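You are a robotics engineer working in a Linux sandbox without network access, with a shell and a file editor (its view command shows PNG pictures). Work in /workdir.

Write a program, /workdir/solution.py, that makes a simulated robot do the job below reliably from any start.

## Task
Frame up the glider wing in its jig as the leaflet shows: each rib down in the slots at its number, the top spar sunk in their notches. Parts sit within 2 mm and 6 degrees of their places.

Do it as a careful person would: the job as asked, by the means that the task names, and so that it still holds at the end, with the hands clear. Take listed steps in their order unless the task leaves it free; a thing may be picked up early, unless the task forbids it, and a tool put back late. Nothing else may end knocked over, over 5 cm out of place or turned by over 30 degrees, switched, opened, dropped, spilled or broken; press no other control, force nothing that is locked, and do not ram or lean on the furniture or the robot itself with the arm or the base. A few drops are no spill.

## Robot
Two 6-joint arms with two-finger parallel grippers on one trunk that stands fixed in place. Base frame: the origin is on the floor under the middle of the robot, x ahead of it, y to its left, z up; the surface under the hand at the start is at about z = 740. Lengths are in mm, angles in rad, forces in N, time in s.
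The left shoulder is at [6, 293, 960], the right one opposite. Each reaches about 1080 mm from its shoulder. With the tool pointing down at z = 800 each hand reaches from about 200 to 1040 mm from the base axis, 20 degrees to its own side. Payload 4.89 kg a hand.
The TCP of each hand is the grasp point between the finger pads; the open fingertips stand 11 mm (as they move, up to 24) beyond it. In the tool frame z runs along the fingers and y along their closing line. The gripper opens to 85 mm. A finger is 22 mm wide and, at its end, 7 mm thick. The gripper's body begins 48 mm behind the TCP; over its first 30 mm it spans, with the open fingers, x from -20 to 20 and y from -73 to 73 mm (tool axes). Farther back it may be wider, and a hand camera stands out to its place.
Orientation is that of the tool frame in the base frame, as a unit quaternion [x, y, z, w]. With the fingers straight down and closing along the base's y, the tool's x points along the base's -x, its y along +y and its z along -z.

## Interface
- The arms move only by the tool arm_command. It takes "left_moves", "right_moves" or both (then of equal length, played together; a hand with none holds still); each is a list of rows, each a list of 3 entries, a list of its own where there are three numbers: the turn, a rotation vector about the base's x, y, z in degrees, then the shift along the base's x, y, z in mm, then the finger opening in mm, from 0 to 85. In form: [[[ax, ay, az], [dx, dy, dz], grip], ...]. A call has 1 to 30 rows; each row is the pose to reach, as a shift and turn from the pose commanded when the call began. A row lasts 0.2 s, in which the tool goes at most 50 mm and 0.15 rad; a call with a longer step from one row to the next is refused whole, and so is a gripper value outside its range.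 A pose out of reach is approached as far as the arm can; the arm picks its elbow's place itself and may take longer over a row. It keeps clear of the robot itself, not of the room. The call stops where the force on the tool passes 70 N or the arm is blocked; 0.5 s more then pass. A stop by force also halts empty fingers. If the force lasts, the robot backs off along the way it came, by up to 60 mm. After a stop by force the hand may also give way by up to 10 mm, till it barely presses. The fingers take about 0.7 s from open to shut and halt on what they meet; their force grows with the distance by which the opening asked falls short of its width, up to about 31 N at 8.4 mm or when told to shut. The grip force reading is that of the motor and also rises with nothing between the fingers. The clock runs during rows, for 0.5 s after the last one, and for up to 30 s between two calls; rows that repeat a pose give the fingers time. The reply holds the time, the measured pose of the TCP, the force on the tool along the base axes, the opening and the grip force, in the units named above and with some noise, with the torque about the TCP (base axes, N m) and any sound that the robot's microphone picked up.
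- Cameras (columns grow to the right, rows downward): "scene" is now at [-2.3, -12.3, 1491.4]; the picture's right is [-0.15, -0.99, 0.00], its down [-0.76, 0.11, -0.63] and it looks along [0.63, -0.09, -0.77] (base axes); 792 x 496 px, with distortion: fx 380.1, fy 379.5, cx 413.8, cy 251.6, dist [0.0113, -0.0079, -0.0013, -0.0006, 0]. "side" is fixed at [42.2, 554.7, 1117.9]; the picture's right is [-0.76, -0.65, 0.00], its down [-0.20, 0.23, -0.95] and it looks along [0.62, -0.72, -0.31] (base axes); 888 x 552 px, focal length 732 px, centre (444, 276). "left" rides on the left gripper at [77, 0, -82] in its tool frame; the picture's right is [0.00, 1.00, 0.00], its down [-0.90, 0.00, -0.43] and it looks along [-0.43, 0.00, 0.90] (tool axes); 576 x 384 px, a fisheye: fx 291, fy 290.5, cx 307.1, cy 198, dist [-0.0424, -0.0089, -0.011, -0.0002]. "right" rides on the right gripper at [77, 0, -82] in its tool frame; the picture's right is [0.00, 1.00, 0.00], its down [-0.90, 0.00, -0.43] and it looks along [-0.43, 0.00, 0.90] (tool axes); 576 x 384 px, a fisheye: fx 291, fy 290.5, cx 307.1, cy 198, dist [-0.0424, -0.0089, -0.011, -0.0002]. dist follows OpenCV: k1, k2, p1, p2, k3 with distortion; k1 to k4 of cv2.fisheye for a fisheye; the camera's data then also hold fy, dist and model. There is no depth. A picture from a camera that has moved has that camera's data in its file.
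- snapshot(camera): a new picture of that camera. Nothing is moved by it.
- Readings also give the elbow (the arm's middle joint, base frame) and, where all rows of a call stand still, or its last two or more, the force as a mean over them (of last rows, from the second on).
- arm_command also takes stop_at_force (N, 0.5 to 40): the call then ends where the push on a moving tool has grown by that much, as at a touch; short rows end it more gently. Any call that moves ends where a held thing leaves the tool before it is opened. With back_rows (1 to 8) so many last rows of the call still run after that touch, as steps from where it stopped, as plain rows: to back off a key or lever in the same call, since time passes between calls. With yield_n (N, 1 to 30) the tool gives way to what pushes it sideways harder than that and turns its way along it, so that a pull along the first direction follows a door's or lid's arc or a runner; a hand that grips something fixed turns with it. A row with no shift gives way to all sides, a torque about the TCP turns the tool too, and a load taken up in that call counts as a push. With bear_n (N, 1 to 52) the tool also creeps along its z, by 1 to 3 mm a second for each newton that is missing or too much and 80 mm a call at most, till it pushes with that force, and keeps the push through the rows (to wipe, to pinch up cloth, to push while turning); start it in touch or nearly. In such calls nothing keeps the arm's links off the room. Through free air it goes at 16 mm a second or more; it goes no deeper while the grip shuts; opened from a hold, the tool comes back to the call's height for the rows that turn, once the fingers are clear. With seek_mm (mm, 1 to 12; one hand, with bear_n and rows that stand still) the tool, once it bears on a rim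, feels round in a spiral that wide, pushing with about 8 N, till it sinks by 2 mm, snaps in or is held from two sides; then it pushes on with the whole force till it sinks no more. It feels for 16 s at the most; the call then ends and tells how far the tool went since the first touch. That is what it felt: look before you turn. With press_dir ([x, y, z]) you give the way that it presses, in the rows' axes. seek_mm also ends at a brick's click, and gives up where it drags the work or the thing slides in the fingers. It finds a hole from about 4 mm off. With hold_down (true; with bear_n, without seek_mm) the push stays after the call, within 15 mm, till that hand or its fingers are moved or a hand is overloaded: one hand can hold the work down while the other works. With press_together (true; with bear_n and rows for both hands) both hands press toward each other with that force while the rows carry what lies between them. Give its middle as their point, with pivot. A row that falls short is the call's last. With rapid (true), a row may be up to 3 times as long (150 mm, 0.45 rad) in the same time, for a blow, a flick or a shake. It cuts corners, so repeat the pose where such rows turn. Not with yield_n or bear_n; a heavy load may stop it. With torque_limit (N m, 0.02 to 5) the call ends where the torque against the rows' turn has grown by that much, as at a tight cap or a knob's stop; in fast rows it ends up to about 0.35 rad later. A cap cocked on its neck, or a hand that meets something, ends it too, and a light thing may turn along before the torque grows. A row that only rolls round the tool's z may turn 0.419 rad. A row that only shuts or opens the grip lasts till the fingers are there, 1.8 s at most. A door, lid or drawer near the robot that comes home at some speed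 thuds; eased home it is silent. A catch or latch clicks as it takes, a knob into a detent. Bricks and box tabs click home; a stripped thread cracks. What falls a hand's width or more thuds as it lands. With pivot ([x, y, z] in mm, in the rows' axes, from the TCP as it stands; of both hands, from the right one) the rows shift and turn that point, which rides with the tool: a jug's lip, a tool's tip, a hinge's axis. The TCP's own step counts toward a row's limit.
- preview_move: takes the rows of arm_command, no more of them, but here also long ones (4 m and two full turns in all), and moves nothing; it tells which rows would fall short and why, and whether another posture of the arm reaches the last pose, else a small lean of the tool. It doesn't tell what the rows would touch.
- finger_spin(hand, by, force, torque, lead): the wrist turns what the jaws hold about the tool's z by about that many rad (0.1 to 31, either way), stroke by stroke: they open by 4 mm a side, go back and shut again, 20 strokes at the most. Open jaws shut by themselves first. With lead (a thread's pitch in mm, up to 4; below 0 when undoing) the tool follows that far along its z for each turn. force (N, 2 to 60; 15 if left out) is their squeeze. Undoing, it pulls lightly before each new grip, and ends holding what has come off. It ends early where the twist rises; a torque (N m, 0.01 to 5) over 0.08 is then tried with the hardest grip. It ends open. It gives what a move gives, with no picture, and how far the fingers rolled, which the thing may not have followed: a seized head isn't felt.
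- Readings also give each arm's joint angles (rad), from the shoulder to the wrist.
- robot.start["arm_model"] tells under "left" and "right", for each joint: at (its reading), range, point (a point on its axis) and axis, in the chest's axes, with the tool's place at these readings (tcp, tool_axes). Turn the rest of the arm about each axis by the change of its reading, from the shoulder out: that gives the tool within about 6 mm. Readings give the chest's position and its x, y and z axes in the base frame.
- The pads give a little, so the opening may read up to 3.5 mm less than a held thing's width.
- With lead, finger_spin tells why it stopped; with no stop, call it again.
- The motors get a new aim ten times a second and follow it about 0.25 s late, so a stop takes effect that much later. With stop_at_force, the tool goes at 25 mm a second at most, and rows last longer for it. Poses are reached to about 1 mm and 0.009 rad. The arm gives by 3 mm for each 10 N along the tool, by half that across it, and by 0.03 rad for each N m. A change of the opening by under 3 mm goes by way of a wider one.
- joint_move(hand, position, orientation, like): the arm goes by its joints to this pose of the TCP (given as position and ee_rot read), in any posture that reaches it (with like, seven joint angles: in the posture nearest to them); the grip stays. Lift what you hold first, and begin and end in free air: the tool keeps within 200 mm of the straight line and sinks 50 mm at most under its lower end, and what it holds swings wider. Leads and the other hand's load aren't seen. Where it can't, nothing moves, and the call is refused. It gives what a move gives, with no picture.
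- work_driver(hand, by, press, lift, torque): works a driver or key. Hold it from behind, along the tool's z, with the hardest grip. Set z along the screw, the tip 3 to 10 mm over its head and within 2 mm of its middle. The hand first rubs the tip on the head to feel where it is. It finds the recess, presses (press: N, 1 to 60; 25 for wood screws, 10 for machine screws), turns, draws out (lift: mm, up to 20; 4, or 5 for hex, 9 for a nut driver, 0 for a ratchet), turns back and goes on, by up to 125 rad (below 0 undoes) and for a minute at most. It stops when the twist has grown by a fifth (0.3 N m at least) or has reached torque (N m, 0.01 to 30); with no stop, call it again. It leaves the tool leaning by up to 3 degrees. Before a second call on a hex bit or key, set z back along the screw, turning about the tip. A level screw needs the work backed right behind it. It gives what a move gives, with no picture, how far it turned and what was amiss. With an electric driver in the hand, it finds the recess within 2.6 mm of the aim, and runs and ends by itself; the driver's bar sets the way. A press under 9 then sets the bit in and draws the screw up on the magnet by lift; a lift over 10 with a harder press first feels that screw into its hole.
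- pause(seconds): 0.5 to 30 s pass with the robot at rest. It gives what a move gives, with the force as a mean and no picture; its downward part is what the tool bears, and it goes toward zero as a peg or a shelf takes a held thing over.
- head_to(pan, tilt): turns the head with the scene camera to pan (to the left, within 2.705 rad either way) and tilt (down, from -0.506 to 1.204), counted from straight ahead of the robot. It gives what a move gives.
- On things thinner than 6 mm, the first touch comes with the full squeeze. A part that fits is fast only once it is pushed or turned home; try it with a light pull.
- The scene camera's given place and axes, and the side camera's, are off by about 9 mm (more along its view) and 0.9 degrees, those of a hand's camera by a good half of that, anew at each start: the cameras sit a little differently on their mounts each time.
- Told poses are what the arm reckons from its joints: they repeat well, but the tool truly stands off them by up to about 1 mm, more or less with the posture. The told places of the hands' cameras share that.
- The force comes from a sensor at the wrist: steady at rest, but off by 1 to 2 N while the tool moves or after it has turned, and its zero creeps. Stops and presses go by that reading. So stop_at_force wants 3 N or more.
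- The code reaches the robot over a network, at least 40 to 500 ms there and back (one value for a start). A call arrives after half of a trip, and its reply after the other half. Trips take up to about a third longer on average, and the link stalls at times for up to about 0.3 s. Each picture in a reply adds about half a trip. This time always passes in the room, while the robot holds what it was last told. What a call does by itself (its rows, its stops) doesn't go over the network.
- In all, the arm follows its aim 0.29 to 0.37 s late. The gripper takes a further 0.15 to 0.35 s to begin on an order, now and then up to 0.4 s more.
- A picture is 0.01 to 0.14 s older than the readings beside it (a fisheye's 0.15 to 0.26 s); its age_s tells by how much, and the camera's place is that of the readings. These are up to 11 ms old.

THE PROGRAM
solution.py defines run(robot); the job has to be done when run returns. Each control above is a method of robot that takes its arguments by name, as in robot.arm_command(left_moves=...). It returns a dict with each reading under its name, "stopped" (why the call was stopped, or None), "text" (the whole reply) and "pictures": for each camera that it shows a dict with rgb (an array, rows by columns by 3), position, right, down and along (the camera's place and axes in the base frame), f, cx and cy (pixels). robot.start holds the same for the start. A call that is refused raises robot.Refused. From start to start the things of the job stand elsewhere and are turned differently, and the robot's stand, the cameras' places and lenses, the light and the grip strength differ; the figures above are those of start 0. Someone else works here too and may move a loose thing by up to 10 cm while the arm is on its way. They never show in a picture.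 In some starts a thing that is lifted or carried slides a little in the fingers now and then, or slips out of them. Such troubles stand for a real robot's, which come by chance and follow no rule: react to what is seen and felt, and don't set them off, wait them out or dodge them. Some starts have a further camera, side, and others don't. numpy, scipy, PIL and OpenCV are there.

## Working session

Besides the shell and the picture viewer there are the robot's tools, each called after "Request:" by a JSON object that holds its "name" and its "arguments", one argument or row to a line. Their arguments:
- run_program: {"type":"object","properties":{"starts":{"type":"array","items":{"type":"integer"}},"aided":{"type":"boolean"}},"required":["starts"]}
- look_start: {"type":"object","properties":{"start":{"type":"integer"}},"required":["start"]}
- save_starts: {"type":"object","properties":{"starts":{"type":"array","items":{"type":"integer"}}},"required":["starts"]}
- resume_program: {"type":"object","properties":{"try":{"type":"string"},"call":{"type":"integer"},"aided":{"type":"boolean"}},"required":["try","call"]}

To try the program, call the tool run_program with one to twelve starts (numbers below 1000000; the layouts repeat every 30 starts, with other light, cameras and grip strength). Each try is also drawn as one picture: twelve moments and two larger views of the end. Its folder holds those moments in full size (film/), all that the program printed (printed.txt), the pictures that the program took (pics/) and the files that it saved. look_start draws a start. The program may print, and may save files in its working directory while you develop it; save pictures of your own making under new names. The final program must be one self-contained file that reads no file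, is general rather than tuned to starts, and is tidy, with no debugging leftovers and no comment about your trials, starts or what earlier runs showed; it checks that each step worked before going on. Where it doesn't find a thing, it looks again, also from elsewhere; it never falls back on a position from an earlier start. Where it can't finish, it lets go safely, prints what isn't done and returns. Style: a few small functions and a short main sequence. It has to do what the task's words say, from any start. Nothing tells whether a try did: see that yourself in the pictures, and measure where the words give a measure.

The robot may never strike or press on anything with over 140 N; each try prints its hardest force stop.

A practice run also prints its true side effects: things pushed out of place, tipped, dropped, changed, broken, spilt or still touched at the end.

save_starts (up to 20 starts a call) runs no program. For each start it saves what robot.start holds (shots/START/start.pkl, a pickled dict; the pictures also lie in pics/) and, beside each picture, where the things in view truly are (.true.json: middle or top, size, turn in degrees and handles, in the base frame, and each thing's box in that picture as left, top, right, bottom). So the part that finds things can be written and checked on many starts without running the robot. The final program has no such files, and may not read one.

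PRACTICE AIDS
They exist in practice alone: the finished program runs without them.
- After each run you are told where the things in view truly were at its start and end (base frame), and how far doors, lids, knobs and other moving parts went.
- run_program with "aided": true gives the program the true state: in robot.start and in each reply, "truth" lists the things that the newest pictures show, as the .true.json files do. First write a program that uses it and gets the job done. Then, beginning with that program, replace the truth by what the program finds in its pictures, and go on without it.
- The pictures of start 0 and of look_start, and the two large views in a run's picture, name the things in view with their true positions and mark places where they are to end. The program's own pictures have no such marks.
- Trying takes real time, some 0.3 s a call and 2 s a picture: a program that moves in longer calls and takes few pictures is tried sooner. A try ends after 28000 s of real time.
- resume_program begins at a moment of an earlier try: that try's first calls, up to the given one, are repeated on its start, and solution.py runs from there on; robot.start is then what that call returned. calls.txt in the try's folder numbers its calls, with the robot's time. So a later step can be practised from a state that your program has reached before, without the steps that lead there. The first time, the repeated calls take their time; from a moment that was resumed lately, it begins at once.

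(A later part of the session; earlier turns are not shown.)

```bash
cd /workdir && cat src/c_see.py src/c_zfit.py src/c_zz.py
```

```text
# ---------------------------------------------------------------- pictures

class View:
    """A picture with its camera."""

    def __init__(self, picture, gains=1.0):
        self.rgb = np.float32(np.multiply(picture["rgb"], gains))
        self.light = 255 * (self.rgb / 255) ** 1.4
        self.focal = np.array([picture["f"], picture.get("fy", picture["f"])])
        self.centre = np.array([picture["cx"], picture["cy"]])
        self.fisheye = picture.get("model") == "fisheye"
        self.dist = np.asarray(picture.get("dist", np.zeros(4)))[:4 if self.fisheye else 2]
        self.told = shift(*picture["position"])
        self.told[:3, :3] = Rotation.from_matrix(np.c_[picture["right"], picture["down"], picture["along"]]).as_matrix()
        self.pose = self.told
        self.hand = None

    @property
    def eye(self):
        return self.pose[:3, 3]

    def stretch(self, radius):
        return np.polyval(np.r_[self.dist[::-1], 1], np.minimum(radius, 1.25) ** 2)

    def project(self, points):
        local = (points - self.eye) @ self.pose[:3, :3]
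        across = np.hypot(local[..., 0], local[..., 1]) + 1e-9
        angle = np.arctan2(across, local[..., 2])
        radius = angle if self.fisheye else np.tan(np.minimum(angle, 1.4))
        return self.centre + self.focal * local[..., :2] * (radius * self.stretch(radius) / across)[..., None]

    def scene(self, things):
        """The things together with the camera's own gripper."""
        return [*things, (self.hand[0], self.pose @ self.hand[1])]

    def covers(self, pixels):
        inside = ((pixels > 4) & (pixels < np.array(self.rgb.shape[1::-1]) - 5)).all(-1)
        return inside & (norm(pixels - self.centre, axis=-1) < self.focal[0] * (0.96 if self.fisheye else 2))

    def unhidden(self, things):
        """0 where the picture shows the things or the camera's own fingers, 1 elsewhere."""
        mask = np.ones(self.rgb.shape[:2], np.float32)

        def blank(corners, rim):
            hull = cv2.convexHull(np.int32(self.project(corners)))
            cv2.polylines(cv2.fillConvexPoly(mask, hull, 0), [hull], True, 0, 2 * rim)

        for _, corners in self.hand[0].solids[:6] if self.hand else []:
            blank(apply(self.pose @ self.hand[1], corners), 6)
        for shape, pose in things:
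            for piece in shape.slices(6):
                blank(apply(pose, piece), 2)
        return mask

    def sample(self, points, hiding=()):
        """The colours seen at a grid of points, and whether each is in sight."""
        pixels = np.float32(self.project(points))
        return (cv2.remap(self.rgb, pixels, None, cv2.INTER_LINEAR),
                cv2.remap(self.unhidden(hiding), pixels, None, cv2.INTER_NEAREST) * self.covers(pixels))


def edges(rgb):
    """How steeply the colour changes across each of eight directions."""
    dy, dx = np.gradient(np.log(rgb + 20), axis=(0, 1))
    return np.dstack([np.abs(np.cos(a) * dy - np.sin(a) * dx).max(2) for a in np.arange(8, dtype="f") * np.pi / 8])


class Plan:
    """A map of a level plane, pieced together from the views that look down on it most steeply."""

    def __init__(self, views, centre, half_x, half_y, cell):
        x, y = np.meshgrid(np.arange(-half_x, half_x, cell), np.arange(-half_y, half_y, cell))
        self.views, self.cell, self.points = views, cell, np.dstack([x, y, 0 * x]) + centre
        colours, seen = zip(*(view.sample(self.points) for view in views))
        weights = np.array(seen) * [unit(view.eye - self.points)[..., 2] ** 60 for view in views]
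        self.weights = weights / (weights.sum(0) + 1e-30)
        self.rgb = np.float32((self.weights[..., None] * colours).sum(0))
        self.warmth = np.log((self.rgb[..., 0] + 10) / (self.rgb[..., 1] + 10))

    def kernel(self, outlines, angle):
        """Mean over the turned outlines less the mean over a rim around them."""
        flat = [apply(turn(z=angle), corners)[:, :2] / self.cell for corners in outlines]
        reach = round(8 / self.cell)
        half = np.abs(np.concatenate(flat)).max(0).astype(int) + reach + 2
        inner = np.zeros(2 * half[::-1] + 1, np.float32)
        for corners in flat:
            cv2.fillConvexPoly(inner, cv2.convexHull(np.int32((corners + half) * 16)), 1, shift=4)
        outer = cv2.dilate(inner, cv2.getStructuringElement(cv2.MORPH_ELLIPSE, (2 * reach + 1,) * 2)) - inner
        return inner / inner.sum() - outer / outer.sum()

    def without(self, likeness, things):
        """The map of likeness with the places of (shape, pose) things blanked."""
        for shape, pose in things:
            cells = (apply(pose, shape.corners) - self.points[0, 0])[:, :2] / self.cell
            cv2.fillConvexPoly(likeness, cv2.convexHull(np.int32(cells.round())), 0)
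        return likeness

    def spot(self, likeness, outlines, angles, reach=np.inf):
        """Score and rough pose of outlines on a map of how much each cell looks like them."""
        found, near = [], np.uint8(norm(self.points - self.points.mean((0, 1)), axis=2) < reach)
        for angle in angles:
            _, score, _, cell = cv2.minMaxLoc(cv2.filter2D(np.float32(likeness), -1, self.kernel(outlines, angle)), near)
            found.append((score, shift(*self.points[cell[::-1]]) @ turn(z=angle)))
        return best(found)

    def jig(self, angles=range(0, 360, 3), reach=np.inf):
        blocks = [corners for colours, corners in JIG.solids if colours is RED]
        return self.spot(np.interp(self.warmth - np.median(self.warmth), (0.15, 0.55), (0, 1)), blocks, angles, reach)

    def stand(self, shape, taken, angles):
        bare = self.without(np.interp(self.warmth, (-0.2, 0.05), (0, 1)), taken)
        return self.spot(bare, [corners for _, corners in shape.solids], angles)

    def leaflet(self, taken):
        """The leaflet's foot, where the green of the mat or the yellow of the table gives way to grey."""
        tint = np.log((self.rgb[..., 0] + 10) / (self.rgb[..., 2] + 10))
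        grey = np.exp(-((tint - np.percentile(tint, 70) + 0.19) / 0.1) ** 2)
        return self.spot(self.without(grey, taken), [box((0, 30), (-210, 210), (0,))], range(-30, 31))

    def wood(self, taken):
        """How much each cell looks like pale wood, leaving out the things that are taken."""
        warm = np.interp(self.warmth, (-0.1, -0.02, 0.3, 0.45), (0, 1, 1, 0))
        return self.without(warm * np.interp(self.rgb[..., 0], (90, 130), (0, 1)), taken)

    def changes(self, earlier, taken):
        """How many edges lie about each cell that earlier views from the same places lack, outside of the taken things."""
        total = 0
        for view, before, weight in zip(self.views, earlier, self.weights):
            (now, free), (then, _) = view.sample(self.points, taken), before.sample(self.points)
            gain = edges(now) - 1.3 * cv2.dilate(edges(then), None)
            total += weight * free * np.interp(gain, (0.02, 0.08), (0, 1)).mean(2)
        return np.minimum(6 * cv2.GaussianBlur(total, None, 5 / self.cell), 1)

    def bars(self, likeness, length, width, count):
        """Poses of the clearest bars on a map of likeness."""
        layers, size = np.float32(np.dstack([self.rgb, likeness])), int(np.hypot(*likeness.shape))
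        side, long, found = round((width / 2 + 3.5) / self.cell), round(length / self.cell) | 1, []
        for angle in np.arange(0, 180, 400 / length):
            frame = shift(*np.array(likeness.shape[::-1]) / 2) @ turn(z=angle) @ shift(-size / 2, -size / 2)
            turned = cv2.blur(cv2.warpAffine(layers, inv(frame)[:2, [0, 1, 3]], (size, size)), (5, 1))
            steps = [turned - np.roll(turned, k, axis=0) for k in (-side, side)]
            contrast = np.sqrt(cv2.transform(steps[0] * steps[1], np.float32([[1, 1, 1, 0]])).clip(0))
            ridge = turned[..., 3] * contrast / (contrast + 25)
            thick = round(width / 2 / self.cell) | 1
            score = 2.5 * cv2.blur(ridge, (long, thick)) - 1.5 * cv2.blur(ridge, (long + 20, thick)) * (1 + 20 / long)
            for _ in range(3):
                _, top, _, cell = cv2.minMaxLoc(score)
                found.append((top, shift(*self.points[0, 0] + self.cell * apply(frame, (*cell, 0))) @ turn(z=angle)))
                cv2.ellipse(score, (cell, (long, 3 * side), 0), 0, -1)
        chosen = []
        for top, pose in sorted(found, key=lambda bar: -bar[0]):
            if all(norm((inv(other) @ pose)[:2, 3] / (length / 3, 9)) > 1 for other in chosen):
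                chosen.append(pose)
                if len(chosen) == count:
                    break
        return chosen


# ---------------------------------------------------------------- fitting models to pictures

def entry(planes, eye, rays):
    """Where rays enter a convex solid (inf for a miss), and through which face."""
    slope = planes[:, :3] @ rays.T + 1e-12
    depth = -(planes[:, :3] @ eye + planes[:, 3])[:, None] / slope
    fronts = np.where(slope < 0, depth, 0)
    near = fronts.max(0)
    return np.where(near < np.where(slope > 0, depth, np.inf).min(0), near, np.inf), fronts.argmax(0)


def distance(things, points):
    return np.min([shape.distance(apply(inv(pose), points)) for shape, pose in things], axis=0)


def cast(things, eye, rays):
    """Depth and expected colour along each ray; the colour is nan where no thing is met."""
    depth, colour = np.full(len(rays), 1e4), np.full((len(rays), 3), np.nan)
    for shape, pose in things:
        origin, local = apply(inv(pose), eye), rays @ pose[:3, :3]
        near = np.flatnonzero(entry(shape.bounds, origin, local)[0] < depth)
        for paints, planes in zip(shape.paints, shape.planes if len(near) else []):
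            reach, face = entry(planes, origin, local[near])
            hit = (reach > 0) & (reach < depth[near])
            upward = np.clip(1.3 * planes[face[hit], :3] @ pose[2, :3], 0, 1)[:, None]
            depth[near[hit]] = reach[hit]
            colour[near[hit]] = upward * paints[face[hit], 0] + (1 - upward) * paints[face[hit], 1]
    return depth, colour


def steps_across(view, things, rays, across):
    """The colours met on a fan of four rays across each edge point, and the three steps between them."""
    probes = rays + np.array([-1, -0.25, 0.25, 1])[:, None, None] * across / view.focal[0]
    depth, colour = cast(view.scene(things), view.eye, probes.reshape(-1, 3))
    depth, colour = depth.reshape(4, -1), colour.reshape(4, -1, 3)
    steps = norm(np.diff(np.where(np.isnan(colour), MAT[0], colour), axis=0), axis=2)
    return colour, np.maximum(steps, 36.0 * (np.abs(np.diff(depth, axis=0)) > [[25], [4], [25]]))


class Outline:
    """The edge points of a shape that a view should show, with the colour step expected across each."""

    def __init__(self, view, shape, pose, others, margin=1.8):
        points, tangents = apply(pose, shape.points), shape.tangents @ pose[:3, :3].T
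        rays, things = unit(points - view.eye), [(shape, pose), *others]
        index = np.flatnonzero(view.covers(view.project(points)) & (np.abs((rays * tangents).sum(1)) < 0.93))
        index = index[cast(view.scene(things), view.eye, rays[index])[0] > norm(points[index] - view.eye, axis=1) - 0.3]
        across = unit(np.cross(rays, tangents))
        colour, steps = steps_across(view, things, rays[index], margin * across[index])
        clean = (steps[1] > 35) & (np.maximum(steps[0], steps[2]) < 0.45 * steps[1])
        self.view, self.colours, index = view, colour[1:3, clean], index[clean]
        self.points, self.tangents, self.fan = shape.points[index], shape.tangents[index], (rays[index], 2 * across[index])
        self.worth = np.ones(len(index))

    def discount(self, others):
        """Let points count for less where the other things would show an edge anyway."""
        self.worth[steps_across(self.view, others, *self.fan)[1].max(0) > 35] = 0.35

    def profiles(self, pose, offsets):
        """Strength of the picture's edges across each point, and how well their colour steps agree."""
        pixels = self.view.project(apply(pose, self.points))
        along = unit(self.view.project(apply(pose, self.points + 0.1 * self.tangents)) - pixels)
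        normals = along[:, ::-1] * [-1, 1]
        grid = pixels[:, None] + offsets[:, None] * normals[:, None]
        light = sum(cv2.remap(self.view.light, np.float32(grid + k * along[:, None]), None, cv2.INTER_CUBIC)
                    for k in (-0.6, 0.6)) / 2
        slope = ndimage.gaussian_filter1d(light, 2.5, axis=1, order=1) * 4
        seen = 255 * (np.maximum(light, 0) / 255) ** (1 / 1.4)
        colours = np.where(np.isnan(self.colours), seen[:, [0, -1]].transpose(1, 0, 2), self.colours)
        step = colours[1] - colours[0]
        step /= np.maximum(norm(step, axis=1, keepdims=True), 80)
        agreement = np.clip(1.2 - norm(step, axis=1)[:, None] + (unit(slope) * step[:, None]).sum(2), 0, 1)
        return pixels, normals, norm(slope, axis=2), agreement

    def match(self, pose, reach):
        """Find each point's edge within reach pixels of where the pose puts it."""
        offsets = np.arange(-reach - 2, reach + 2.01, 0.25)
        pixels, self.normals, strength, agreement = self.profiles(pose, offsets)
        peaks = (strength >= ndimage.maximum_filter1d(strength, 3, axis=1)) & (np.abs(offsets) <= reach)
        merit = peaks * strength * agreement
        best, rows = (merit * np.exp(-0.5 * (offsets / reach) ** 2)).argmax(1), np.arange(len(pixels))
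        before, peak, after = (strength[rows, best + k] for k in (-1, 0, 1))
        exact = offsets[best] + np.clip(0.125 * (before - after) / np.minimum(before - 2 * peak + after, -1e-6), -1, 1)
        self.found = pixels + exact[:, None] * self.normals
        self.trust = np.clip((merit[rows, best] - 2) / 5, 0, 1)

    def misses(self, pose):
        return ((self.view.project(apply(pose, self.points)) - self.found) * self.normals).sum(1)


def outlines(views, shape, pose, others, margin=1.8):
    made = [Outline(view, shape, pose, others, margin) for view in views]
    return [outline for outline in made if len(outline.points)]


def solve(misses, trust, start, spread, tolerance):
    """Robust least squares for a change that is expected to be zero within its spread."""
    change = np.array(start, float)
    base = misses(change)
    slopes = np.array([misses(change + 0.01 * axis) - base for axis in np.eye(len(change))]).T / 0.01
    prior = np.diag(1 / np.square(spread))
    for _ in range(8):
        miss = base + slopes @ (change - start)
        weighted = slopes.T * trust / (1 + (miss / tolerance) ** 2)
        change -= np.linalg.solve(weighted @ slopes + prior, weighted @ miss + prior @ change)
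    return change


LOOSE = (10, 10, 10, 10, 10, 10)
TIGHT = (1, 1, 1, 0.1, 0.5, 0.3)


def fit(views, shape, guess, others=(), reaches=(5, 3, 2, 1.5), spread=LOOSE):
    """The pose near the guess at which the shape's edges lie on those in the views."""
    change = np.zeros(6)
    for reach in reaches:
        pose = guess @ from_vector(change)
        seen = outlines(views, shape, pose, others, 1.8 if reach < 4 else 0.6)
        for outline in seen:
            outline.match(pose, reach)
        if seen:
            change = solve(lambda c: np.concatenate([o.misses(guess @ from_vector(c)) for o in seen]),
                           np.concatenate([o.trust for o in seen]), change, spread, reach / 4)
    return guess @ from_vector(change)


def share_seen(seen, pose):
    """The share of the edges that should show and do; the short cross edges count as much as the long ones."""
    if sum(len(outline.points) for outline in seen) < 12:
        return 0.0
    for outline in seen:
        outline.match(pose, 2.5)
    worth = np.concatenate([o.worth for o in seen])
    hits = np.concatenate([o.trust * np.exp(-o.misses(pose) ** 2) for o in seen]) * worth ** 2
    lengthwise = np.concatenate([np.abs(o.tangents[:, 0]) > 0.8 for o in seen])
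    return np.sqrt(np.prod([(hits[group].sum() + 1.5) / (worth[group].sum() + 5) for group in (lengthwise, ~lengthwise)]))


def support(views, shape, pose, others=()):
    return share_seen(outlines(views, shape, pose, others), pose)


def own_support(views, shape, pose, others):
    """The share of the shape's edges that show and that the other things do not account for."""
    seen = outlines(views, shape, pose, others, 0.6)
    for outline in seen:
        outline.discount(others)
    return share_seen(seen, pose)


def wooden(views, shape, pose):
    """The share of the shape's middle line that has the warm colour of wood, or is too bright to tell."""
    line = apply(pose, [[piece.mean(0) for piece in shape.slices(16)]])
    rgb, seen = map(np.concatenate, zip(*(view.sample(line) for view in views)))
    return np.average((rgb[..., 0] > 1.17 * rgb[..., 2]) | (rgb[..., 1] > 230), weights=seen + 1e-6)


def fit_sliding(views, shape, guess, others, travel, spread):
    """Support and pose of a long shape that may lie up to travel farther along than guessed."""
    pose = fit(views, shape, guess, others, (7, 4, 2.5), spread)
    seen = outlines(views, shape, pose, others)
    if share_seen(seen, pose) > 0.12:
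        slide = max(np.arange(-travel, travel + 1, 2), key=lambda x: share_seen(seen, pose @ shift(x)))
        pose = fit(views, shape, pose @ shift(slide), others, (3, 2, 1.5), spread)
    return support(views, shape, pose, others), pose


def camera_in_jig(view, jig, others=(), reaches=(5, 3, 2, 1.5), spread=(2, 2, 1, 0.02, 0.02, 0.2)):
    """The camera's pose in the jig's frame, from the picture; None if the jig's edges do not fit."""
    seen_at = fit([view], JIG, jig, others, reaches, spread)
    return inv(seen_at) @ view.pose if support([view], JIG, seen_at, others) > 0.45 else None


def hand_eye(told, in_jig):
    """The camera's mounting error and the jig's pose that reconcile told and seen camera poses."""
    rough = levelled(told[0] @ inv(in_jig[0]))

    def misses(x):
        gaps = [to_vector(inv(rough @ from_vector(x[6:]) @ seen) @ pose @ from_vector(x[:6]))
                for pose, seen in zip(told, in_jig)]
        return np.r_[(np.array(gaps) * [1, 1, 1, 4, 4, 4]).ravel(), 0.03 * x[:3]]

    x = least_squares(misses, np.zeros(12), loss="cauchy", f_scale=2).x
    return from_vector(x[:6]), rough @ from_vector(x[6:])


def lying(bar, length, plan, things, table_z):
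    """The pose of a bar seen on the plan, lowered along the lines of sight till it rests on something."""
    ends = apply(bar, [(-length / 2, 0, 0), (length / 2, 0, 0)])
    eyes = np.array([min((view.eye for view in plan.views), key=lambda eye: norm(eye - end)) for end in ends])
    along, slopes = np.linspace(-0.5, 0.5, 60), np.linspace(-70, 70, 141)
    for _ in range(2):
        sky = ends.mean(0) + (0, 0, 5000)
        rays = unit(np.linspace(*ends, len(along)) - sky)
        ground = np.maximum(sky[2] + cast(things, sky, rays)[0] * rays[:, 2], table_z)
        middles = (ground - np.outer(slopes, along)).max(1)
        heights = middles.min() + slopes[middles.argmin()] * along[[0, -1]]
        ends = eyes + (ends - eyes) * ((heights + 6 - eyes[:, 2]) / (ends - eyes)[:, 2])[:, None]
    x, y, z = unit(ends[1] - ends[0])
    return shift(*ends.mean(0) - (0, 0, 6)) @ turn(z=np.degrees(np.arctan2(y, x))) @ turn(y=-np.degrees(np.arcsin(z)))
```

```bash
cd /workdir && cat src/d_arm.py src/e_bench.py
```

```text
# ---------------------------------------------------------------- arms

def yaw_and_lean(tool):
    """Split the tool's attitude into a turn about the vertical and a lean away from it."""
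    axis = np.cross([0, 0, -1], tool[:3, 2])
    lean = unit(axis) * np.degrees(np.arctan2(norm(axis), -tool[2, 2]))
    return (heading(turn(*-lean) @ tool @ DOWN) + 165) % 360 - 165, lean


def path(origin, goal, step=45):
    """Tool poses on the way to the goal; the wrist never turns through its end stop."""
    (yaw0, lean0), (yaw1, lean1) = yaw_and_lean(origin), yaw_and_lean(goal)
    start, end = np.r_[origin[:3, 3], lean0, yaw0], np.r_[goal[:3, 3], lean1, yaw1]
    way = end - start
    count = int(max(norm(way[:3]) / step, (norm(way[3:6]) + abs(way[6])) / 8)) + 1
    return [from_vector(v[:6]) @ turn(z=v[6]) @ DOWN for v in np.linspace(start, end, count + 1)[1:]] + [goal]


MOUNT = shift(77, 0, -82) @ turn(y=-25.5) @ turn(z=90)


def camera_at(frame, lean):
    """The tool pose with its camera at the frame's origin; a lean of 25 makes it look down the frame's z."""
    return frame @ turn(y=lean) @ DOWN @ shift(*-MOUNT[:3, 3])


class Arm:
    """One arm; both share the newest readings."""

    def __init__(self, robot, side, readings):
        self.robot, self.side, self.readings = robot, side, readings
        self.base = np.add(readings["chest position"], readings["arm_model"][side]["point"][0])
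        self.opening = 85.0
        self.mount_error, self.gains = np.eye(4), np.ones(3)  # of its camera
        self.frame = np.eye(4)  # corrects the poses that the arm reckons from its joints
        self.play = np.zeros(3)  # between the tool's place as told with a picture and as read
        self.load, self.in_hand = None, None

    def read(self, name):
        return np.array(self.readings[f"{self.side}_{name}"], float)

    @property
    def pose(self):
        attitude = Rotation.from_quat(self.read("ee_rot")).as_rotvec(degrees=True)
        return self.frame @ shift(*self.read("position") + self.play) @ turn(*attitude)

    @property
    def width(self):
        return float(self.read("gripper_width"))

    @property
    def solid(self):
        return gripper_shape(round(self.width)), self.pose

    def reaches(self, tool):
        wrist = apply(tool, (0, 0, -240))
        return norm(wrist - self.base) < 895 and -120 < yaw_and_lean(tool)[0] < (150 if self.side == "right" else 100)

    def bulk(self, tool):
        """Points on the gripper and on its load, with the tool at this pose."""
        points = gripper_shape(round(max(self.width, self.opening))).points
        if self.load:
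            points = np.r_[points, apply(self.in_hand, self.load.shape.points)]
        return apply(tool, points)

    def check_load(self):
        if self.load and self.width < 1.2:
            self.load.pose, self.load = None, None
            raise Trouble("it slipped out of the fingers")

    def follow(self, poses, **options):
        """Go through the poses; tell whether nothing stopped the arm."""
        origin, *poses = inv(self.frame) @ [self.pose, *poses]
        for first in range(0, len(poses), 30):
            steps = [offset(pose, origin) for pose in poses[first:first + 30]]
            rows = [[step[3:].tolist(), step[:3].tolist(), float(self.opening)] for step in steps]
            try:
                self.readings.update(self.robot.arm_command(**{f"{self.side}_moves": rows}, **options))
            except self.robot.Refused as refusal:
                raise Trouble(f"a move was refused ({refusal})") from refusal
            self.check_load()
            if self.readings["stopped"]:
                return False
            origin = poses[first + len(rows) - 1]
        return True

    def move(self, goal, step=45, **options):
        return self.follow(path(self.pose, goal, step), **options)

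    def feel(self, goal, force=6):
        """Move slowly till the goal or a touch."""
        self.move(goal, 5, stop_at_force=force)

    def grip(self, opening):
        self.opening = opening
        self.follow([self.pose] * 3)

    def look(self):
        view = View(self.robot.snapshot(camera=self.side)["pictures"][self.side], self.gains)
        self.play = (view.told @ inv(MOUNT))[:3, 3] - self.read("position")
        view.pose = self.frame @ view.told @ self.mount_error
        view.hand = gripper_shape(round(self.width)), inv(MOUNT @ self.mount_error)
        return view


# ---------------------------------------------------------------- the bench

class Bench:
    """The two arms and what is known of the things on the table."""

    def __init__(self, robot):
        self.robot = robot
        readings = dict(robot.start)
        self.left, self.right = self.arms = [Arm(robot, side, readings) for side in ("left", "right")]
        self.parts = wing_parts()
        self.jig = shift(z=TABLE_Z + BED_HEIGHT)
        self.fixtures, self.leaflets = [], []
        self.first_views = []

    @property
    def table(self):
        return self.jig @ shift(z=-BED_HEIGHT)

    @property
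    def racks(self):
        return [pose for shape, pose in self.fixtures if shape is RACK]

    def loose(self, but=None):
        lying_about = [part for part in self.parts if part not in (but, self.left.load, self.right.load)]
        return [(part.shape, part.pose) for part in lying_about if part.pose is not None]

    def things(self, but=None):
        return self.fixtures + self.leaflets + self.loose(but)

    def around(self, part):
        """The things around a part, among them a hand that holds it."""
        return self.things(part) + [arm.solid for arm in self.arms if arm.load is part]

    def clear(self, arm, tool, margin=14):
        return not self.fixtures or distance(self.things(), arm.bulk(tool)).min() > margin

    def travel(self, arm, goal):
        """Go up, across and down to the goal, high enough for the hand and its load to clear everything."""
        if norm(offset(arm.pose, goal)) < 3 and abs(arm.width - arm.opening) < 3:
            return
        for height in range(100, 400, 30):
            start, end = (shift(z=max(0, self.table[2, 3] + height - p[2, 3])) @ p for p in (arm.pose, goal))
            if all(self.clear(arm, pose) for pose in path(start, end)):
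                break
        if not arm.follow(path(arm.pose, start) + path(start, end) + path(end, goal, 30)):
            self.check_loads()
            raise Trouble(f"the {arm.side} arm was stopped on its way")

    def check_loads(self):
        for arm in self.arms:
            if arm.load:
                arm.grip(0)

    def make_way(self, arm, tool):
        """Park the other arm unless it is well clear on its own side."""
        other = self.left if arm is self.right else self.right
        if np.sign(other.base[1]) * (other.pose - tool)[1, 3] < 250 or other is self.right:
            self.park(other)

    def look_from(self, arm, tool):
        self.make_way(arm, tool)
        arm.opening = 85
        while not self.clear(arm, tool):
            tool = shift(x=-10, z=15) @ tool
        self.travel(arm, tool)
        return arm.look()

    def park(self, arm):
        side = np.sign(arm.base[1])
        self.travel(arm, shift(*arm.base + (300, 0, 60)) @ turn(z=-30 * side) @ turn(y=-25) @ DOWN)


# ---------------------------------------------------------------- finding things

def glimpse_jig(robot):
    """The jig's rough pose, from the head camera."""
    for pan in (None, 0.0, -0.5, 0.5):
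        if pan is not None:
            robot.head_to(pan=pan, tilt=0.9)
        view = View(robot.snapshot(camera="scene")["pictures"]["scene"])
        score, pose = Plan([view], (650, 0, TABLE_Z + BED_HEIGHT), 450, 750, 3).jig()
        if score > 0.1:
            yield pose


def recognise_jig(view, rough):
    """The camera's pose in the frame of the jig, which is only roughly known."""
    pose = Plan([view], rough[:3, 3], 220, 220, 1.5).jig(heading(rough) + np.arange(-6, 7, 2), 90)[1]
    return camera_in_jig(view, pose, reaches=(8, 6, 4, 3, 2, 1.5), spread=(5, 5, 5, 1, 1, 2))


def calibrate(bench, arm, rough):
    """Look at the jig from several sides to learn how the arm's camera sits and what it takes for white.

    Tell where the arm finds the jig.
    """
    sightings = []
    for yaw, roll, height in ((0, 0, 190), (90, 0, 120), (0, 30, 120), (0, -30, 120), (-90, 0, 120), (-45, 20, 150)):
        view = bench.look_from(arm, shift(*rough[:3, 3] + (0, 0, height)) @ turn(z=yaw) @ turn(x=roll) @ DOWN)
        in_jig = recognise_jig(view, rough)
        if in_jig is not None:
            rough = levelled(view.told @ inv(in_jig))
            paper = np.percentile(Plan([view], apply(rough, (30, 0, -8)), 80, 140, 4).rgb, 65, axis=(0, 1))
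            sightings.append((view.told, in_jig, paper))
        if len(sightings) == 5:
            break
    if len(sightings) < 4:
        return None
    told, seen, papers = zip(*sightings)
    white = np.median(papers, axis=0)
    arm.gains *= max(white.mean(), 180) / white
    arm.mount_error, jig = hand_eye(told, seen)
    note('jig', arm.side, len(told), to_vector(jig), to_vector(arm.mount_error), 100 * arm.gains)
    return jig


def find_jig(bench):
    """Find the jig, and make both arms agree on where it stands."""
    bench.park(bench.left)
    for rough in glimpse_jig(bench.robot):
        by_right = calibrate(bench, bench.right, rough)
        if by_right is not None:
            bench.jig = levelled(by_right)
            by_left = calibrate(bench, bench.left, bench.jig)
            if by_left is not None:
                bench.right.frame, bench.left.frame = bench.jig @ inv(by_right), bench.jig @ inv(by_left)
                bench.fixtures = [(JIG, bench.jig)]
                return
    raise Trouble("the jig is not to be seen")


def sweep(bench, x=0, height=320):
    """Pictures of the whole work area from above."""
    bench.park(bench.left)
    spots = [apply(bench.table, (x, y, height)) for y in np.linspace(-310, 310, 6)]
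    return [bench.look_from(bench.right, camera_at(shift(*spot) @ turn(z=-90), 25)) for spot in spots]


def find_fixtures(bench, views):
    """Find the leaflet, the rack of ribs and the rests under the strips."""
    earlier, bench.fixtures = bench.fixtures, bench.fixtures[:1]
    plan = Plan(views, apply(bench.table, (0, 0, 11)), 330, 480, 2)
    for shape in (RACK, RESTS):
        rough = [plan.stand(shape, bench.fixtures, range(first, first + 60, 3))[1] for first in (-30, 30, 90)]
        poses = [fit(views, shape, pose, bench.fixtures, (10, 8, 5, 3, 2), (8, 8, 1, 0.02, 0.02, 3)) for pose in rough]
        poses += [pose for known, pose in earlier if known is shape]
        score, pose = best((support(views, shape, pose, bench.things()), pose) for pose in poses)
        note('stand', *[support(views, shape, pose, bench.things()) for pose in poses])
        if score > 0.3:
            bench.fixtures.append((shape, pose))
    score, pose = Plan(views, apply(bench.table, (100, 0, 0)), 330, 500, 3).leaflet(bench.fixtures)
    pose = fit(views, LEAFLET, pose, bench.fixtures, (5, 3, 2), (3, 5, 0.1, 0.02, 0.2, 1))
    bench.leaflets = [(LEAFLET, pose)] if score > 0.25 else []
    note('fixtures', score, *[to_vector(inv(bench.jig) @ p)[[0, 1, 2, 5]] for _, p in bench.things()[1:4]])


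def refit(bench, part, views, guess, travel):
    """Support and pose of a part near a guess; it counts against a pose that it floats or is sunk into something."""
    others, spread = bench.around(part), (5, 3, 3, 3 if part.is_rib else 0.3, 2, 2)
    score, pose = fit_sliding(views, part.shape, guess, others, travel, spread)
    score = min(score, own_support(views, part.shape, pose, others) + 0.1)
    score *= np.interp(wooden(views, part.shape, pose), (0.2, 0.8), (0.4, 1))
    points = apply(pose, part.shape.points)
    gap = min(distance(others, points).min(), points[:, 2].min() - bench.table[2, 3])
    sunk = np.mean(distance(others, points + (0, 0, 1.5)) < -1.2)
    return score - sunk - np.interp(gap, (-8, -2, 3, 12), (0.4, 0, 0, 0.25)), pose


def identify(bench, part, views, frame):
    """Support and pose of the part in the best of the ways in which it can lie along a frame; upright is likeliest."""
    found = []
    for roll, end in product(part.rolls, (0,) if part.shape is SPAR else (0, 180)):
        score, pose = refit(bench, part, views, frame @ turn(z=end) @ part.rolled(roll), part.length / 5 + 10)
        found.append((score - 0.03 * bool(roll), pose))
    return best(found)


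def polish(bench, part, views, score, pose):
    """Tip and nudge the part's pose for as long as that makes it fit clearly better."""
    nudges = [part.twist(angle) for angle in (-24, -12, 12, 24)] + [shift(0, *yz) for yz in product((-3, 3), (-3, 3))]
    while True:
        rival, place = best(refit(bench, part, views, pose @ nudge, 4) for nudge in nudges)
        if rival < score + 0.05:
            return score, pose @ part.twist(-90 * round(roll_of(pose) / 90) if part.shape is SPAR else 0)
        score, pose = rival, place


def in_rack(bench, part, views):
    """Support and pose of a rib in each slot of the rack."""
    others = bench.things(part)
    for rack, slot in product(bench.racks, RACK_SLOTS):
        ways = [rack @ shift(slot, 0, -6) @ turn(z=end) @ part.rolled(0) for end in (90, -90)]
        poses = [fit(views, part.shape, guess, others, (5, 3, 1.5), (2, 1, 0.5, 0.5, 0.2, 0.3)) for guess in ways]
        yield best((support(views, part.shape, pose, others), pose) for pose in poses)


def on_table(bench, part, views, earlier=()):
    """Support and pose of the part on each bar of wood that the views show, or each that is new since earlier ones."""
    plan = Plan(views, apply(bench.table, (0, 0, 16)), 360, 480, 1.5)
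    likeness = plan.changes(earlier, bench.loose(part)) if earlier else plan.wood(bench.loose(part))
    for bar in plan.bars(plan.without(likeness, bench.leaflets), part.length, 15 if part.is_rib else part.width, 4):
        frame = lying(bar, part.length, plan, bench.things(part), bench.table[2, 3])
        nearest = sorted(views, key=lambda view: norm(view.eye - frame[:3, 3]))[:3]
        yield identify(bench, part, nearest, frame)


def survey(bench):
    """Find where everything lies."""
    views = bench.first_views = sweep(bench)
    find_fixtures(bench, views)
    leading, bottom, trailing, *ribs, top = bench.parts
    for part in (bottom, top, trailing, leading):
        score, pose = best(on_table(bench, part, views), 0.65)
        part.pose = pose if score > 0.35 else None
        note(part.name, score, pose=pose, part=part)
    for rack in bench.racks:
        views = close_looks(bench, rack @ turn(z=90))
        matches = [list(in_rack(bench, part, views)) for part in ribs]
        scores = np.array([[score for score, _ in row] for row in matches])
        note('rack', '\n' + str(scores.round(2)))
        for rib, slot in zip(*linear_sum_assignment(scores, maximize=True)):
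            ribs[rib].pose = matches[rib][slot][1] if scores[rib, slot] > 0.4 else None
            note(ribs[rib].name, scores[rib, slot], pose=matches[rib][slot][1], part=ribs[rib])


def close_looks(bench, frame):
    """Two pictures of what lies along the frame's x, one from either side."""
    yaw = (heading(frame) + 70) % 180 - 70
    frame = shift(*frame[:3, 3]) @ turn(z=yaw)
    return [bench.look_from(bench.right, camera_at(frame @ turn(x=roll) @ shift(-45, 0, 215), 12)) for roll in (-24, 24)]


def mistaken(bench, part, views, score, pose):
    """Whether what looks like this rib is another one, which fits better or is known to lie there."""
    for other in bench.parts:
        if part.is_rib and other.is_rib and other is not part:
            rival, place = refit(bench, other, views, pose, 14)
            known = other.pose is not None and misfit(other, place).max() < 3
            if rival > score + (-0.1 if known else 0.08):
                return True
    return False


def confirm(bench, part, guess):
    """Look closely where the part is thought to lie; tell its support and pose."""
    frame = guess @ inv(part.rolled(roll_of(guess)))
    views = close_looks(bench, frame)
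    found = [refit(bench, part, views, guess, 30), identify(bench, part, views, frame)]
    score, pose = polish(bench, part, views, *best(found))
    note('confirm', part.name, score, pose=pose, part=part, views=views)
    return 0 if mistaken(bench, part, views, score, pose) else score, pose


def shortlist(part, found):
    """The best few of the poses found, one for each place."""
    places = []
    for score, pose in sorted(found, key=lambda match: -match[0]):
        note('guess', score, pose=pose, part=part)
        if score > 0.25 and all(norm(apply(pose, part.middle) - apply(other, part.middle)) > 15 for other in places):
            places.append(pose)
    return places[:3]


def guesses(bench, part):
    """Rounds of places to look for a part: where it was, then wherever fresh pictures of the table suggest."""
    yield [] if part.pose is None else [part.pose]
    for x, height in ((0, 320), (-90, 280), (40, 300)):
        views = sweep(bench, x, height)
        find_fixtures(bench, views)
        for other in bench.parts[bench.parts.index(part) + 1:]:
            if other.pose is not None and fit_sliding(views, other.shape, other.pose, bench.things(other), 0, TIGHT)[0] < 0.3:
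                other.pose = None
        racked = [best(in_rack(bench, part, views))] if part.is_rib and bench.racks else []
        if x == 0:
            yield shortlist(part, [*on_table(bench, part, views, bench.first_views), *racked])
        yield shortlist(part, [*on_table(bench, part, views), *racked])


def locate(bench, part):
    """Find the part; the longer the search has taken, the less clearly it needs to show."""
    found = 0, None
    for needed, places in zip((0.55, 0.52, 0.47, 0.42, 0.36), guesses(bench, part)):
        found = best([found, best((confirm(bench, part, place) for place in places), 0.6)])
        if found[0] > needed:
            part.pose = found[1]
            return
    part.pose = None
    raise Trouble("it is not to be seen")
```

```bash
cd /workdir && cat src/f_work.py src/z_dev.py; cat exp_drop.py
```

```text
# ---------------------------------------------------------------- picking up

# The tool's pose in the part's frame before and after the fingers have squared the part,
# the part's width there, the opening beforehand and the way from the part's middle.
Grip = namedtuple("Grip", "pose squared width opening along")


def grips(part, pose, rolls=(0, 90, -90, 180), leans=(0, -12, 12, -24, 24), near=0, within=0.45):
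    """Ways to grip the part as it lies, best first: deep, wide open, upright and near the wanted spot."""
    def cost(choice):
        roll, lean, along, depth, slack = choice
        upright = abs(lean) / 4 + tilt(roll, lean) / 5 + 2 * bool(roll)
        return upright + abs(along - near) / 8 + 1.5 * depth - slack + 6 * sum(abs(along - x) < 25 for x in part.missed)

    def tilt(roll, lean):
        return abs((lying_roll - roll + lean + 180) % 360 - 180)

    lying_roll, spots = roll_of(pose), [x for x in range(-120, 121, 10) if abs(x) <= within * part.length]
    for roll, lean, along, depth, slack in sorted(product(rolls, leans, spots, (-3, 0, 2.5), (12, 7, 4)), key=cost):
        if tilt(roll, lean) > 48:
            continue
        section = apply(turn(x=roll), part.shape.points[abs(part.shape.points[:, 0] - part.middle[0] - along) < 11])
        low, high = section.min(0), section.max(0)
        tip = part.tip_z + depth + 3 if not roll else low[2] + depth
        if tip < high[2] - 10 or tip <= low[2] + 0.5:
            width = high[1] - low[1]
            frame = turn(x=-roll) @ shift(part.middle[0] + along, low[1] + width / 2, tip)
            for end in (0, 180):
                tool = turn(z=end) @ shift(z=fingertip(width)) @ DOWN
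                yield Grip(frame @ turn(x=lean) @ tool, frame @ tool, width, round(width + slack), along)


def feasible(bench, arm, part, pose, grip):
    """Whether the arm reaches this grip on the part at this pose, with room for its open fingers."""
    if not arm.reaches(pose @ grip.pose):
        return False
    points = apply(shift(z=3) @ pose @ grip.pose, gripper_shape(grip.opening).points)
    return points[:, 2].min() > bench.table[2, 3] + 1.5 and distance(bench.things(part), points).min() > 1.5


def fitting_grips(bench, part):
    """The grips with which the right hand can put the part in its place."""
    home = bench.jig @ part.home
    return (grip for grip in grips(part, home, (0,), (0,), within=0.25) if feasible(bench, bench.right, part, home, grip))


def first_feasible(bench, arm, part, choices):
    return next((grip for grip in choices if feasible(bench, arm, part, part.pose, grip)), None)


def close_on(bench, arm, part, grip):
    """From just short of the grip, check that the part is still there, go in and close the fingers."""
    views, others = [arm.look()], bench.around(part)
    across = np.abs(grip.pose[:3, :3])
    spread = np.r_[across @ (0.1, 1, 0.02), across @ (0.02, 0.02, 0.5)]
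    pose = fit(views, part.shape, part.pose, others, (7, 5, 3, 2, 1.5), spread)
    note('pick', arm.side, support(views, part.shape, pose, others), 'grip', to_vector(grip.pose @ DOWN), grip.width, grip.opening, pose=pose, part=part, views=views)
    if support(views, part.shape, pose, others) < 0.25:
        raise Trouble("it has been moved")
    part.pose, tool = pose, pose @ grip.pose
    arm.move(tool @ shift(z=-22), 15)
    arm.feel(tool @ shift(z=4 if abs(roll_of(grip.squared @ DOWN)) > 45 else 0.5))
    depth = (inv(tool) @ arm.pose)[2, 3]
    if depth > -4:
        arm.grip(0)
        note('width', arm.width, offset(arm.pose, tool))
        if abs(arm.width - grip.width) < 0.3 * grip.width + 0.5:
            arm.load, arm.in_hand = part, inv(grip.squared @ shift(z=depth))
            return
        arm.grip(grip.opening)
    arm.move(tool @ shift(z=-40), 10)
    part.missed.append(grip.along)
    raise Trouble("the fingers did not get hold of it")


def pick(bench, arm, part, grip):
    bench.make_way(arm, part.pose @ grip.pose)
    arm.opening = grip.opening
    bench.travel(arm, part.pose @ grip.pose @ shift(z=-45))
    close_on(bench, arm, part, grip)
    arm.move(shift(z=35) @ arm.pose, 10)


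def let_go(arm, retreat=35):
    part, arm.load = arm.load, None
    part.pose = arm.pose @ arm.in_hand
    arm.grip(arm.width + 8)
    arm.move(arm.pose @ shift(z=-retreat), retreat / 4)


def lay_out(bench, arm):
    """Put the held part down in the open in front of the jig, where both hands reach it."""
    part = arm.load
    tool = turn(z=90 if yaw_and_lean(arm.pose)[0] > 0 else -90) @ DOWN
    corners = apply(tool @ arm.in_hand, part.shape.corners)
    tool = shift(*-corners.mean(0)[:2], -corners[:, 2].min()) @ tool
    tools = [bench.table @ shift(x, y) @ tool for x in (-103, -150, -200) for y in (70, -40)]
    tool = next((tool for tool in tools if bench.clear(arm, tool, 8)), tools[-1])
    bench.park(bench.left if arm is bench.right else bench.right)
    bench.travel(arm, shift(z=30) @ tool)
    arm.feel(shift(z=-5) @ tool, 4)
    let_go(arm)


def grip_beside(bench, part, along):
    """A grip for fitting the part that keeps clear of fingers that hold it this far from its middle."""
    return next((grip for grip in fitting_grips(bench, part) if abs(grip.along - along) > 28), None)


def offer(bench, part):
    """Hold the part out to the right hand and measure it with that hand's camera; tell whether it is turned as meant."""
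    left, right = bench.arms
    roll = roll_of(DOWN @ left.in_hand)
    frame = shift(np.interp(abs(roll), (90, 180), (450, 580)), -20, 1020) @ turn(z=-45 if roll > 0 else 135) @ turn(x=roll / 2)
    bench.park(right)
    bench.travel(left, frame @ shift(*-part.middle) @ inv(left.in_hand))
    note('present', roll, offset(left.pose @ left.in_hand @ shift(*part.middle), frame), left.read('joint angles'))
    views, right.opening = [], 85
    for side in (-45, 45):
        bench.travel(right, frame @ shift(0, side, 135) @ DOWN)
        views.append(right.look())
    left.check_load()
    twisted = (left.pose @ left.in_hand @ part.twist(angle) for angle in (0, -25, 25, -50, 50, -75, 75))
    found = best((refit(bench, part, views, guess, 20) for guess in twisted), 0.65)
    score, part.pose = polish(bench, part, views, *found)
    note('offered', score, to_vector(inv(left.pose @ left.in_hand) @ part.pose), pose=part.pose, part=part, views=views)
    if score < 0.35:
        raise Trouble("it cannot be made out in the fingers")
    left.in_hand = inv(left.pose) @ part.pose
    return norm(offset(part.pose, frame)[3:]) < 15


def hand_over(bench, part):
    """Pass a part that lay on its side or back from the left hand to the right, which grips it from above."""
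    left, right = bench.arms
    offered = offer(bench, part) or offer(bench, part)
    grip = grip_beside(bench, part, apply(inv(left.in_hand), (0, 0, 15))[0] - part.middle[0])
    if not (offered and grip):
        raise Trouble("it cannot be passed to the other hand")
    right.opening = grip.opening + 8
    try:
        right.move(part.pose @ grip.pose @ shift(z=-45), 25)
        close_on(bench, right, part, grip._replace(opening=right.opening))
        note('taken', right.read('joint angles'), right.read('force'))
        let_go(left, 100)
    finally:
        right.move(right.pose @ shift(z=-80), 25)
    bench.park(left)


def take(bench, part):
    """Get the part into the right hand, held so that it can go into its place; or lay it out for that."""
    left, right = bench.arms
    if abs(roll_of(part.pose)) < 45:
        grip = first_feasible(bench, right, part, fitting_grips(bench, part))
        if grip:
            return pick(bench, right, part, grip)
    elif apply(part.pose, part.middle)[1] > bench.jig[1, 3] - 200:
        sideways = grips(part, part.pose, (90, -90, 180), near=-25)
        grip = first_feasible(bench, left, part, (grip for grip in sideways if abs(grip.along) >= 20))
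        if grip and grip_beside(bench, part, grip.along):
            pick(bench, left, part, grip)
            return hand_over(bench, part)
    for arm in (right, left):
        grip = first_feasible(bench, arm, part, grips(part, part.pose))
        if grip:
            pick(bench, arm, part, grip)
            return lay_out(bench, arm)
    raise Trouble("neither hand can grip it where it lies")


# ---------------------------------------------------------------- fitting

def observe(bench, part):
    """Bring the left hand's camera to where it sees the part's place from the side."""
    frame = shift(*apply(bench.jig @ part.home, part.middle)) @ turn(z=-72 if part.is_rib else -30)
    bench.left.opening = 85
    bench.travel(bench.left, camera_at(frame @ shift(-260, 0, 170), -30))


def place_by_jig(bench, views, others):
    """Correct the views' camera poses by the jig that they show."""
    for view in views:
        in_jig = camera_in_jig(view, bench.jig, others)
        if in_jig is not None:
            view.pose = bench.jig @ in_jig
        else:
            note('no jig')
    return views


def look_at_jig(bench, part):
    """Pictures from both hands, and the things around the part."""
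    others = [*bench.things(part), bench.right.solid]
    return place_by_jig(bench, [bench.right.look(), bench.left.look()], [*others, (part.shape, part.pose)]), others


def watch(bench, part):
    """Measure where the held part is; it may have slid or tipped in the fingers."""
    hand = bench.right
    hand.check_load()
    part.pose = hand.pose @ hand.in_hand
    views, others = look_at_jig(bench, part)
    tool = views[0].pose @ views[0].hand[1]

    def slid(pitch, drop):
        guess = tool @ shift(z=18 + drop) @ turn(y=pitch) @ shift(z=-18) @ hand.in_hand
        score, pose = fit_sliding(views, part.shape, guess, others, 16, (3, 0.4, 2, 0.02, 2, 0.15))
        return score - (0.1 if pitch or drop else 0.03), pose

    stayed = fit(views, part.shape, tool @ hand.in_hand, others, (2.5, 2, 1.5), (0.5, 0.4, 0.5, 0.02, 0.5, 0.15))
    near = best([(support(views, part.shape, stayed, others), stayed), slid(0, 0)])
    score, part.pose = best(chain([near], (slid(*way) for way in product((0, -7, 7, -15, 15), (-4, 4)))), 0.4)
    note('watch', score, 'home', to_vector(inv(bench.jig @ part.home) @ part.pose), 'slid', to_vector(inv(tool @ hand.in_hand) @ part.pose), views=views, part=part, shown=part.pose)
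    if score < 0.22:
        raise Trouble("it cannot be made out in the fingers")
    hand.in_hand = inv(tool) @ part.pose


def target(bench, part):
    """The part's place, allowing for where the parts that guide it have come to lie."""
    home = bench.jig @ part.home
    leading, spar, trailing = (other.pose @ inv(bench.jig @ other.home) for other in bench.parts[:3])
    if part is bench.parts[-1]:
        moved = to_vector(inv(home) @ spar @ home)
        return home @ shift(y=moved[1]) @ turn(z=moved[5])
    if part.is_rib:
        nose, notch, tail = ((inv(home) @ moved @ home)[:3, 3] for moved in (leading, spar, trailing))
        slant = (tail[1] - nose[1]) / part.length
        return home @ shift(notch[0], nose[1] - NOSE_X * slant) @ turn(z=np.degrees(slant))
    return home


def misfit(part, place):
    """The farthest that an end of the part is from that of its place: along, across and up."""
    ends = part.middle + np.outer((-0.5, 0.5), (part.length, 0, 0))
    return np.abs(apply(inv(place) @ part.pose, ends) - ends).max(0)


def line_up(bench, part, place, tolerance):
    """Move the held part to a place in the air, by sight."""
    hand = bench.right
    for _ in range(5):
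        if (misfit(part, place) < tolerance).all():
            return
        hand.feel(place @ inv(part.pose) @ hand.pose)
        watch(bench, part)


def lower(bench, part, place):
    """Lower the held part into its guides; a rib's nose is drawn into its slot on the way."""
    hand = bench.right
    poses, holding = [hand.pose], inv(part.pose) @ hand.pose
    for point in [(0.9, 0, 10.5), (-0.7, 0, 9), (-0.4, 0, -0.5)] if part.is_rib else [(0, 0, -0.5)]:
        poses += path(poses[-1], place @ shift(*point) @ holding, 2)
    hand.follow(poses[1:], stop_at_force=8)
    note('force', hand.read('force'))
    watch(bench, part)


def insert(bench, part):
    """Carry the held part over its place, set it into its guides and let go."""
    hand, place = bench.right, target(bench, part)
    note('target', to_vector(inv(bench.jig @ part.home) @ place))
    if hand.pose[1, 3] < place[1, 3] - 100:
        observe(bench, part)
    bench.travel(hand, place @ shift(z=part.entry + 8 + part.length / 20) @ inv(hand.in_hand))
    observe(bench, part)
    watch(bench, part)
    over = place @ shift(0.9 * part.is_rib, 0, part.entry + 2.5)
    for _ in range(3):
        line_up(bench, part, over, (0.8, 0.7, 1.5))
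        lower(bench, part, place)
        if misfit(part, place)[2] < 2.5:
            break
        hand.move(shift(z=over[2, 3] - part.pose[2, 3]) @ hand.pose, 5)
        watch(bench, part)
    else:
        lower(bench, part, place)
    if part is bench.parts[-1]:
        line_up(bench, part, place @ shift(z=0.5), (0.7, 1.5, 2))
    let_go(hand)


def in_place(bench, part):
    return part.pose is not None and abs(roll_of(part.pose)) < 6 and misfit(part, bench.jig @ part.home).max() < 1.6


def seated(bench, part, views, others):
    """Whether the views show the part in its place."""
    home = bench.jig @ part.home
    poses = [fit(views, part.shape, guess, others, reaches, TIGHT)
             for guess, reaches in ((home, (2.5, 2, 1.5)), (part.pose, (5, 3, 2, 1.5)))]
    score, part.pose = best((support(views, part.shape, pose, others), pose) for pose in poses)
    note('seated' if len(views) == 2 else 'inspected', score, to_vector(inv(home) @ part.pose), misfit(part, home), views=views, part=part, pose=part.pose)
    return score > 0.4 and in_place(bench, part)


def empty_hands(bench):
    bench.check_loads()
    for arm in bench.arms:
        if arm.load:
            lay_out(bench, arm)


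def install(bench, part):
    """Find the part and fit it, starting afresh whenever a step goes wrong."""
    for _ in range(10):
        try:
            empty_hands(bench)
            locate(bench, part)
            if in_place(bench, part):
                return
            take(bench, part)
            if bench.right.load:
                insert(bench, part)
                if seated(bench, part, *look_at_jig(bench, part)):
                    return
        except Trouble as trouble:
            print(f"{part.name}: {trouble}")
            if 'to be seen' in str(trouble): break
    raise Trouble(f"the {part.name} could not be fitted")


def astray(bench, parts):
    """Look the frame over from four sides; tell which of these parts do not sit in their places."""
    middle = bench.jig @ shift(20)
    views = place_by_jig(bench, close_looks(bench, middle) + close_looks(bench, middle @ turn(z=90)), bench.things())
    return [part for part in parts if not seated(bench, part, views, bench.things(part))]


def build(bench):
    """Fit the strips, the ribs and the top spar, and go over the frame after each of these stages."""
    for first, last in ((0, 3), (3, 9), (9, 10)):
        for part in bench.parts[first:last]:
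            install(bench, part)
        for part in astray(bench, bench.parts[:last]):
            install(bench, part)


def withdraw(bench):
    """Put down whatever is held and take both hands away from the work."""
    for step in (empty_hands, lambda bench: bench.park(bench.left), lambda bench: bench.park(bench.right)):
        try:
            step(bench)
        except Trouble as trouble:
            print(f"While withdrawing: {trouble}")


def run(robot):
    bench = Bench(robot)
    try:
        find_jig(bench)
        survey(bench)
        build(bench)
    except Trouble as trouble:
        missing = ", ".join(part.name for part in bench.parts if not in_place(bench, part))
        print(f"Stopped: {trouble}. Not in place: {missing}.")
    withdraw(bench)




# ---- development recorder
import pickle as _pk, time as _tm, traceback as _tb
_run = run
NOTES = []
class _Rec:
    def __init__(s, robot):
        s._r = robot; s.start = robot.start; s.Refused = robot.Refused; s.log = [('start', {}, robot.start)]
    def __getattr__(s, name):
        def call(**kw):
            r = getattr(s._r, name)(**kw); s.log.append((name, kw, r))
            extra = [l for l in r['text'].split('\n') if l and l != 'taken' and not l.startswith(('t:', 'left_', 'right_', 'left joints', 'right joints', 'chest', 'head'))]
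            extra = [l for l in extra if not l.startswith('stops so far') and 'joint 3 at its end' not in l]
            if extra and name != 'preview_move': _out(f'  [{len(s.log)-1}] ' + ' | '.join(extra).replace('the force on the tool changed by as much as was asked; the commanded pose now lies on the row\'s line, as far along as the tool got','touch')[:230])
            return r
        return call
def _out(s):
    _F.write(s + '\n'); _F.flush()
_print = print
def print(*a):
    _out('>> ' + ' '.join(map(str, a))); _print(*a)
def _fmt(x):
    if isinstance(x, np.ndarray): return '[' + ' '.join(f'{v:.1f}' for v in x.ravel()) + ']'
    return f'{x:.2f}' if isinstance(x, (float, np.floating)) else str(x)
def note(*a, pose=None, part=None, views=(), shown=None):
    s = ' '.join(map(_fmt, a))
    if pose is not None:
        c = apply(pose, part.middle); s += f' @{_fmt(c)} h{heading(pose):.0f} r{roll_of(pose):.0f}'
        key = 'rib' if part.is_rib else 'spar' if 'spar' in part.name else part.name
        T = [t for t in REC.log[-1][2].get('truth', []) if key in t['name'] and (not part.is_rib or abs(max(t['size']) - part.length) < 4 or t['size'][2] < 18)]
        if T:
            t = min(T, key=lambda t: norm(t['centre'] - c)); s += f" err{_fmt(c - t['centre'])} y{t['yaw']:.0f} t{t['tilt']}"
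    _out(f'{len(REC.log)-1} ' + s)
    if len(views): NOTES.append((len(REC.log)-1, a[0], part.name, pose if shown is None else shown, [(v.told, v.pose, v.hand[1]) for v in views], [(p.name, p.pose) for p in BENCH.parts], [p for _, p in BENCH.fixtures + BENCH.leaflets]))
_Bench = Bench
def Bench(robot):
    global BENCH
    BENCH = _Bench(robot); return BENCH
def run(robot):
    global REC, _F
    _F = open('notes.txt', 'w')
    REC = _Rec(robot); t = _tm.process_time()
    try: _run(REC)
    except Exception: print(_tb.format_exc())
    _pk.dump(REC.log, open('log.pkl', 'wb')); _pk.dump(NOTES, open('notes.pkl', 'wb'))
    print('cpu', round(_tm.process_time() - t), 'calls', len(REC.log), 'pics', sum(l[0] == 'snapshot' for l in REC.log))


import random
_DONE = set()
_watch, _install, _travel = watch, install, Bench.travel
def _drop(bench):
    h = bench.right; part = h.load; _DONE.add(part.name); h.load = None; h.grip(h.width + 5); h.load = part; note('DROP', part.name, h.pose[:3, 3]); h.grip(0)
def watch(bench, part):
    if part.name in HOVER and part.name not in _DONE: _drop(bench)
    _watch(bench, part)
def _trav(bench, arm, goal):
    if arm is bench.right and arm.load and arm.load.name in MID and arm.load.name not in _DONE:
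        p = path(arm.pose, goal); p = p[random.randrange(len(p))].copy(); p[2, 3] = 840
        _travel(bench, arm, p); _drop(bench)
    _travel(bench, arm, goal)
Bench.travel = _trav
_n = [f'rib {k}' for k in range(1, 7)]; random.seed(); random.shuffle(_n)
HOVER, MID = _n[:1], _n[1:3] + [random.choice(['leading edge', 'trailing edge', 'top spar', 'bottom spar'])]
```

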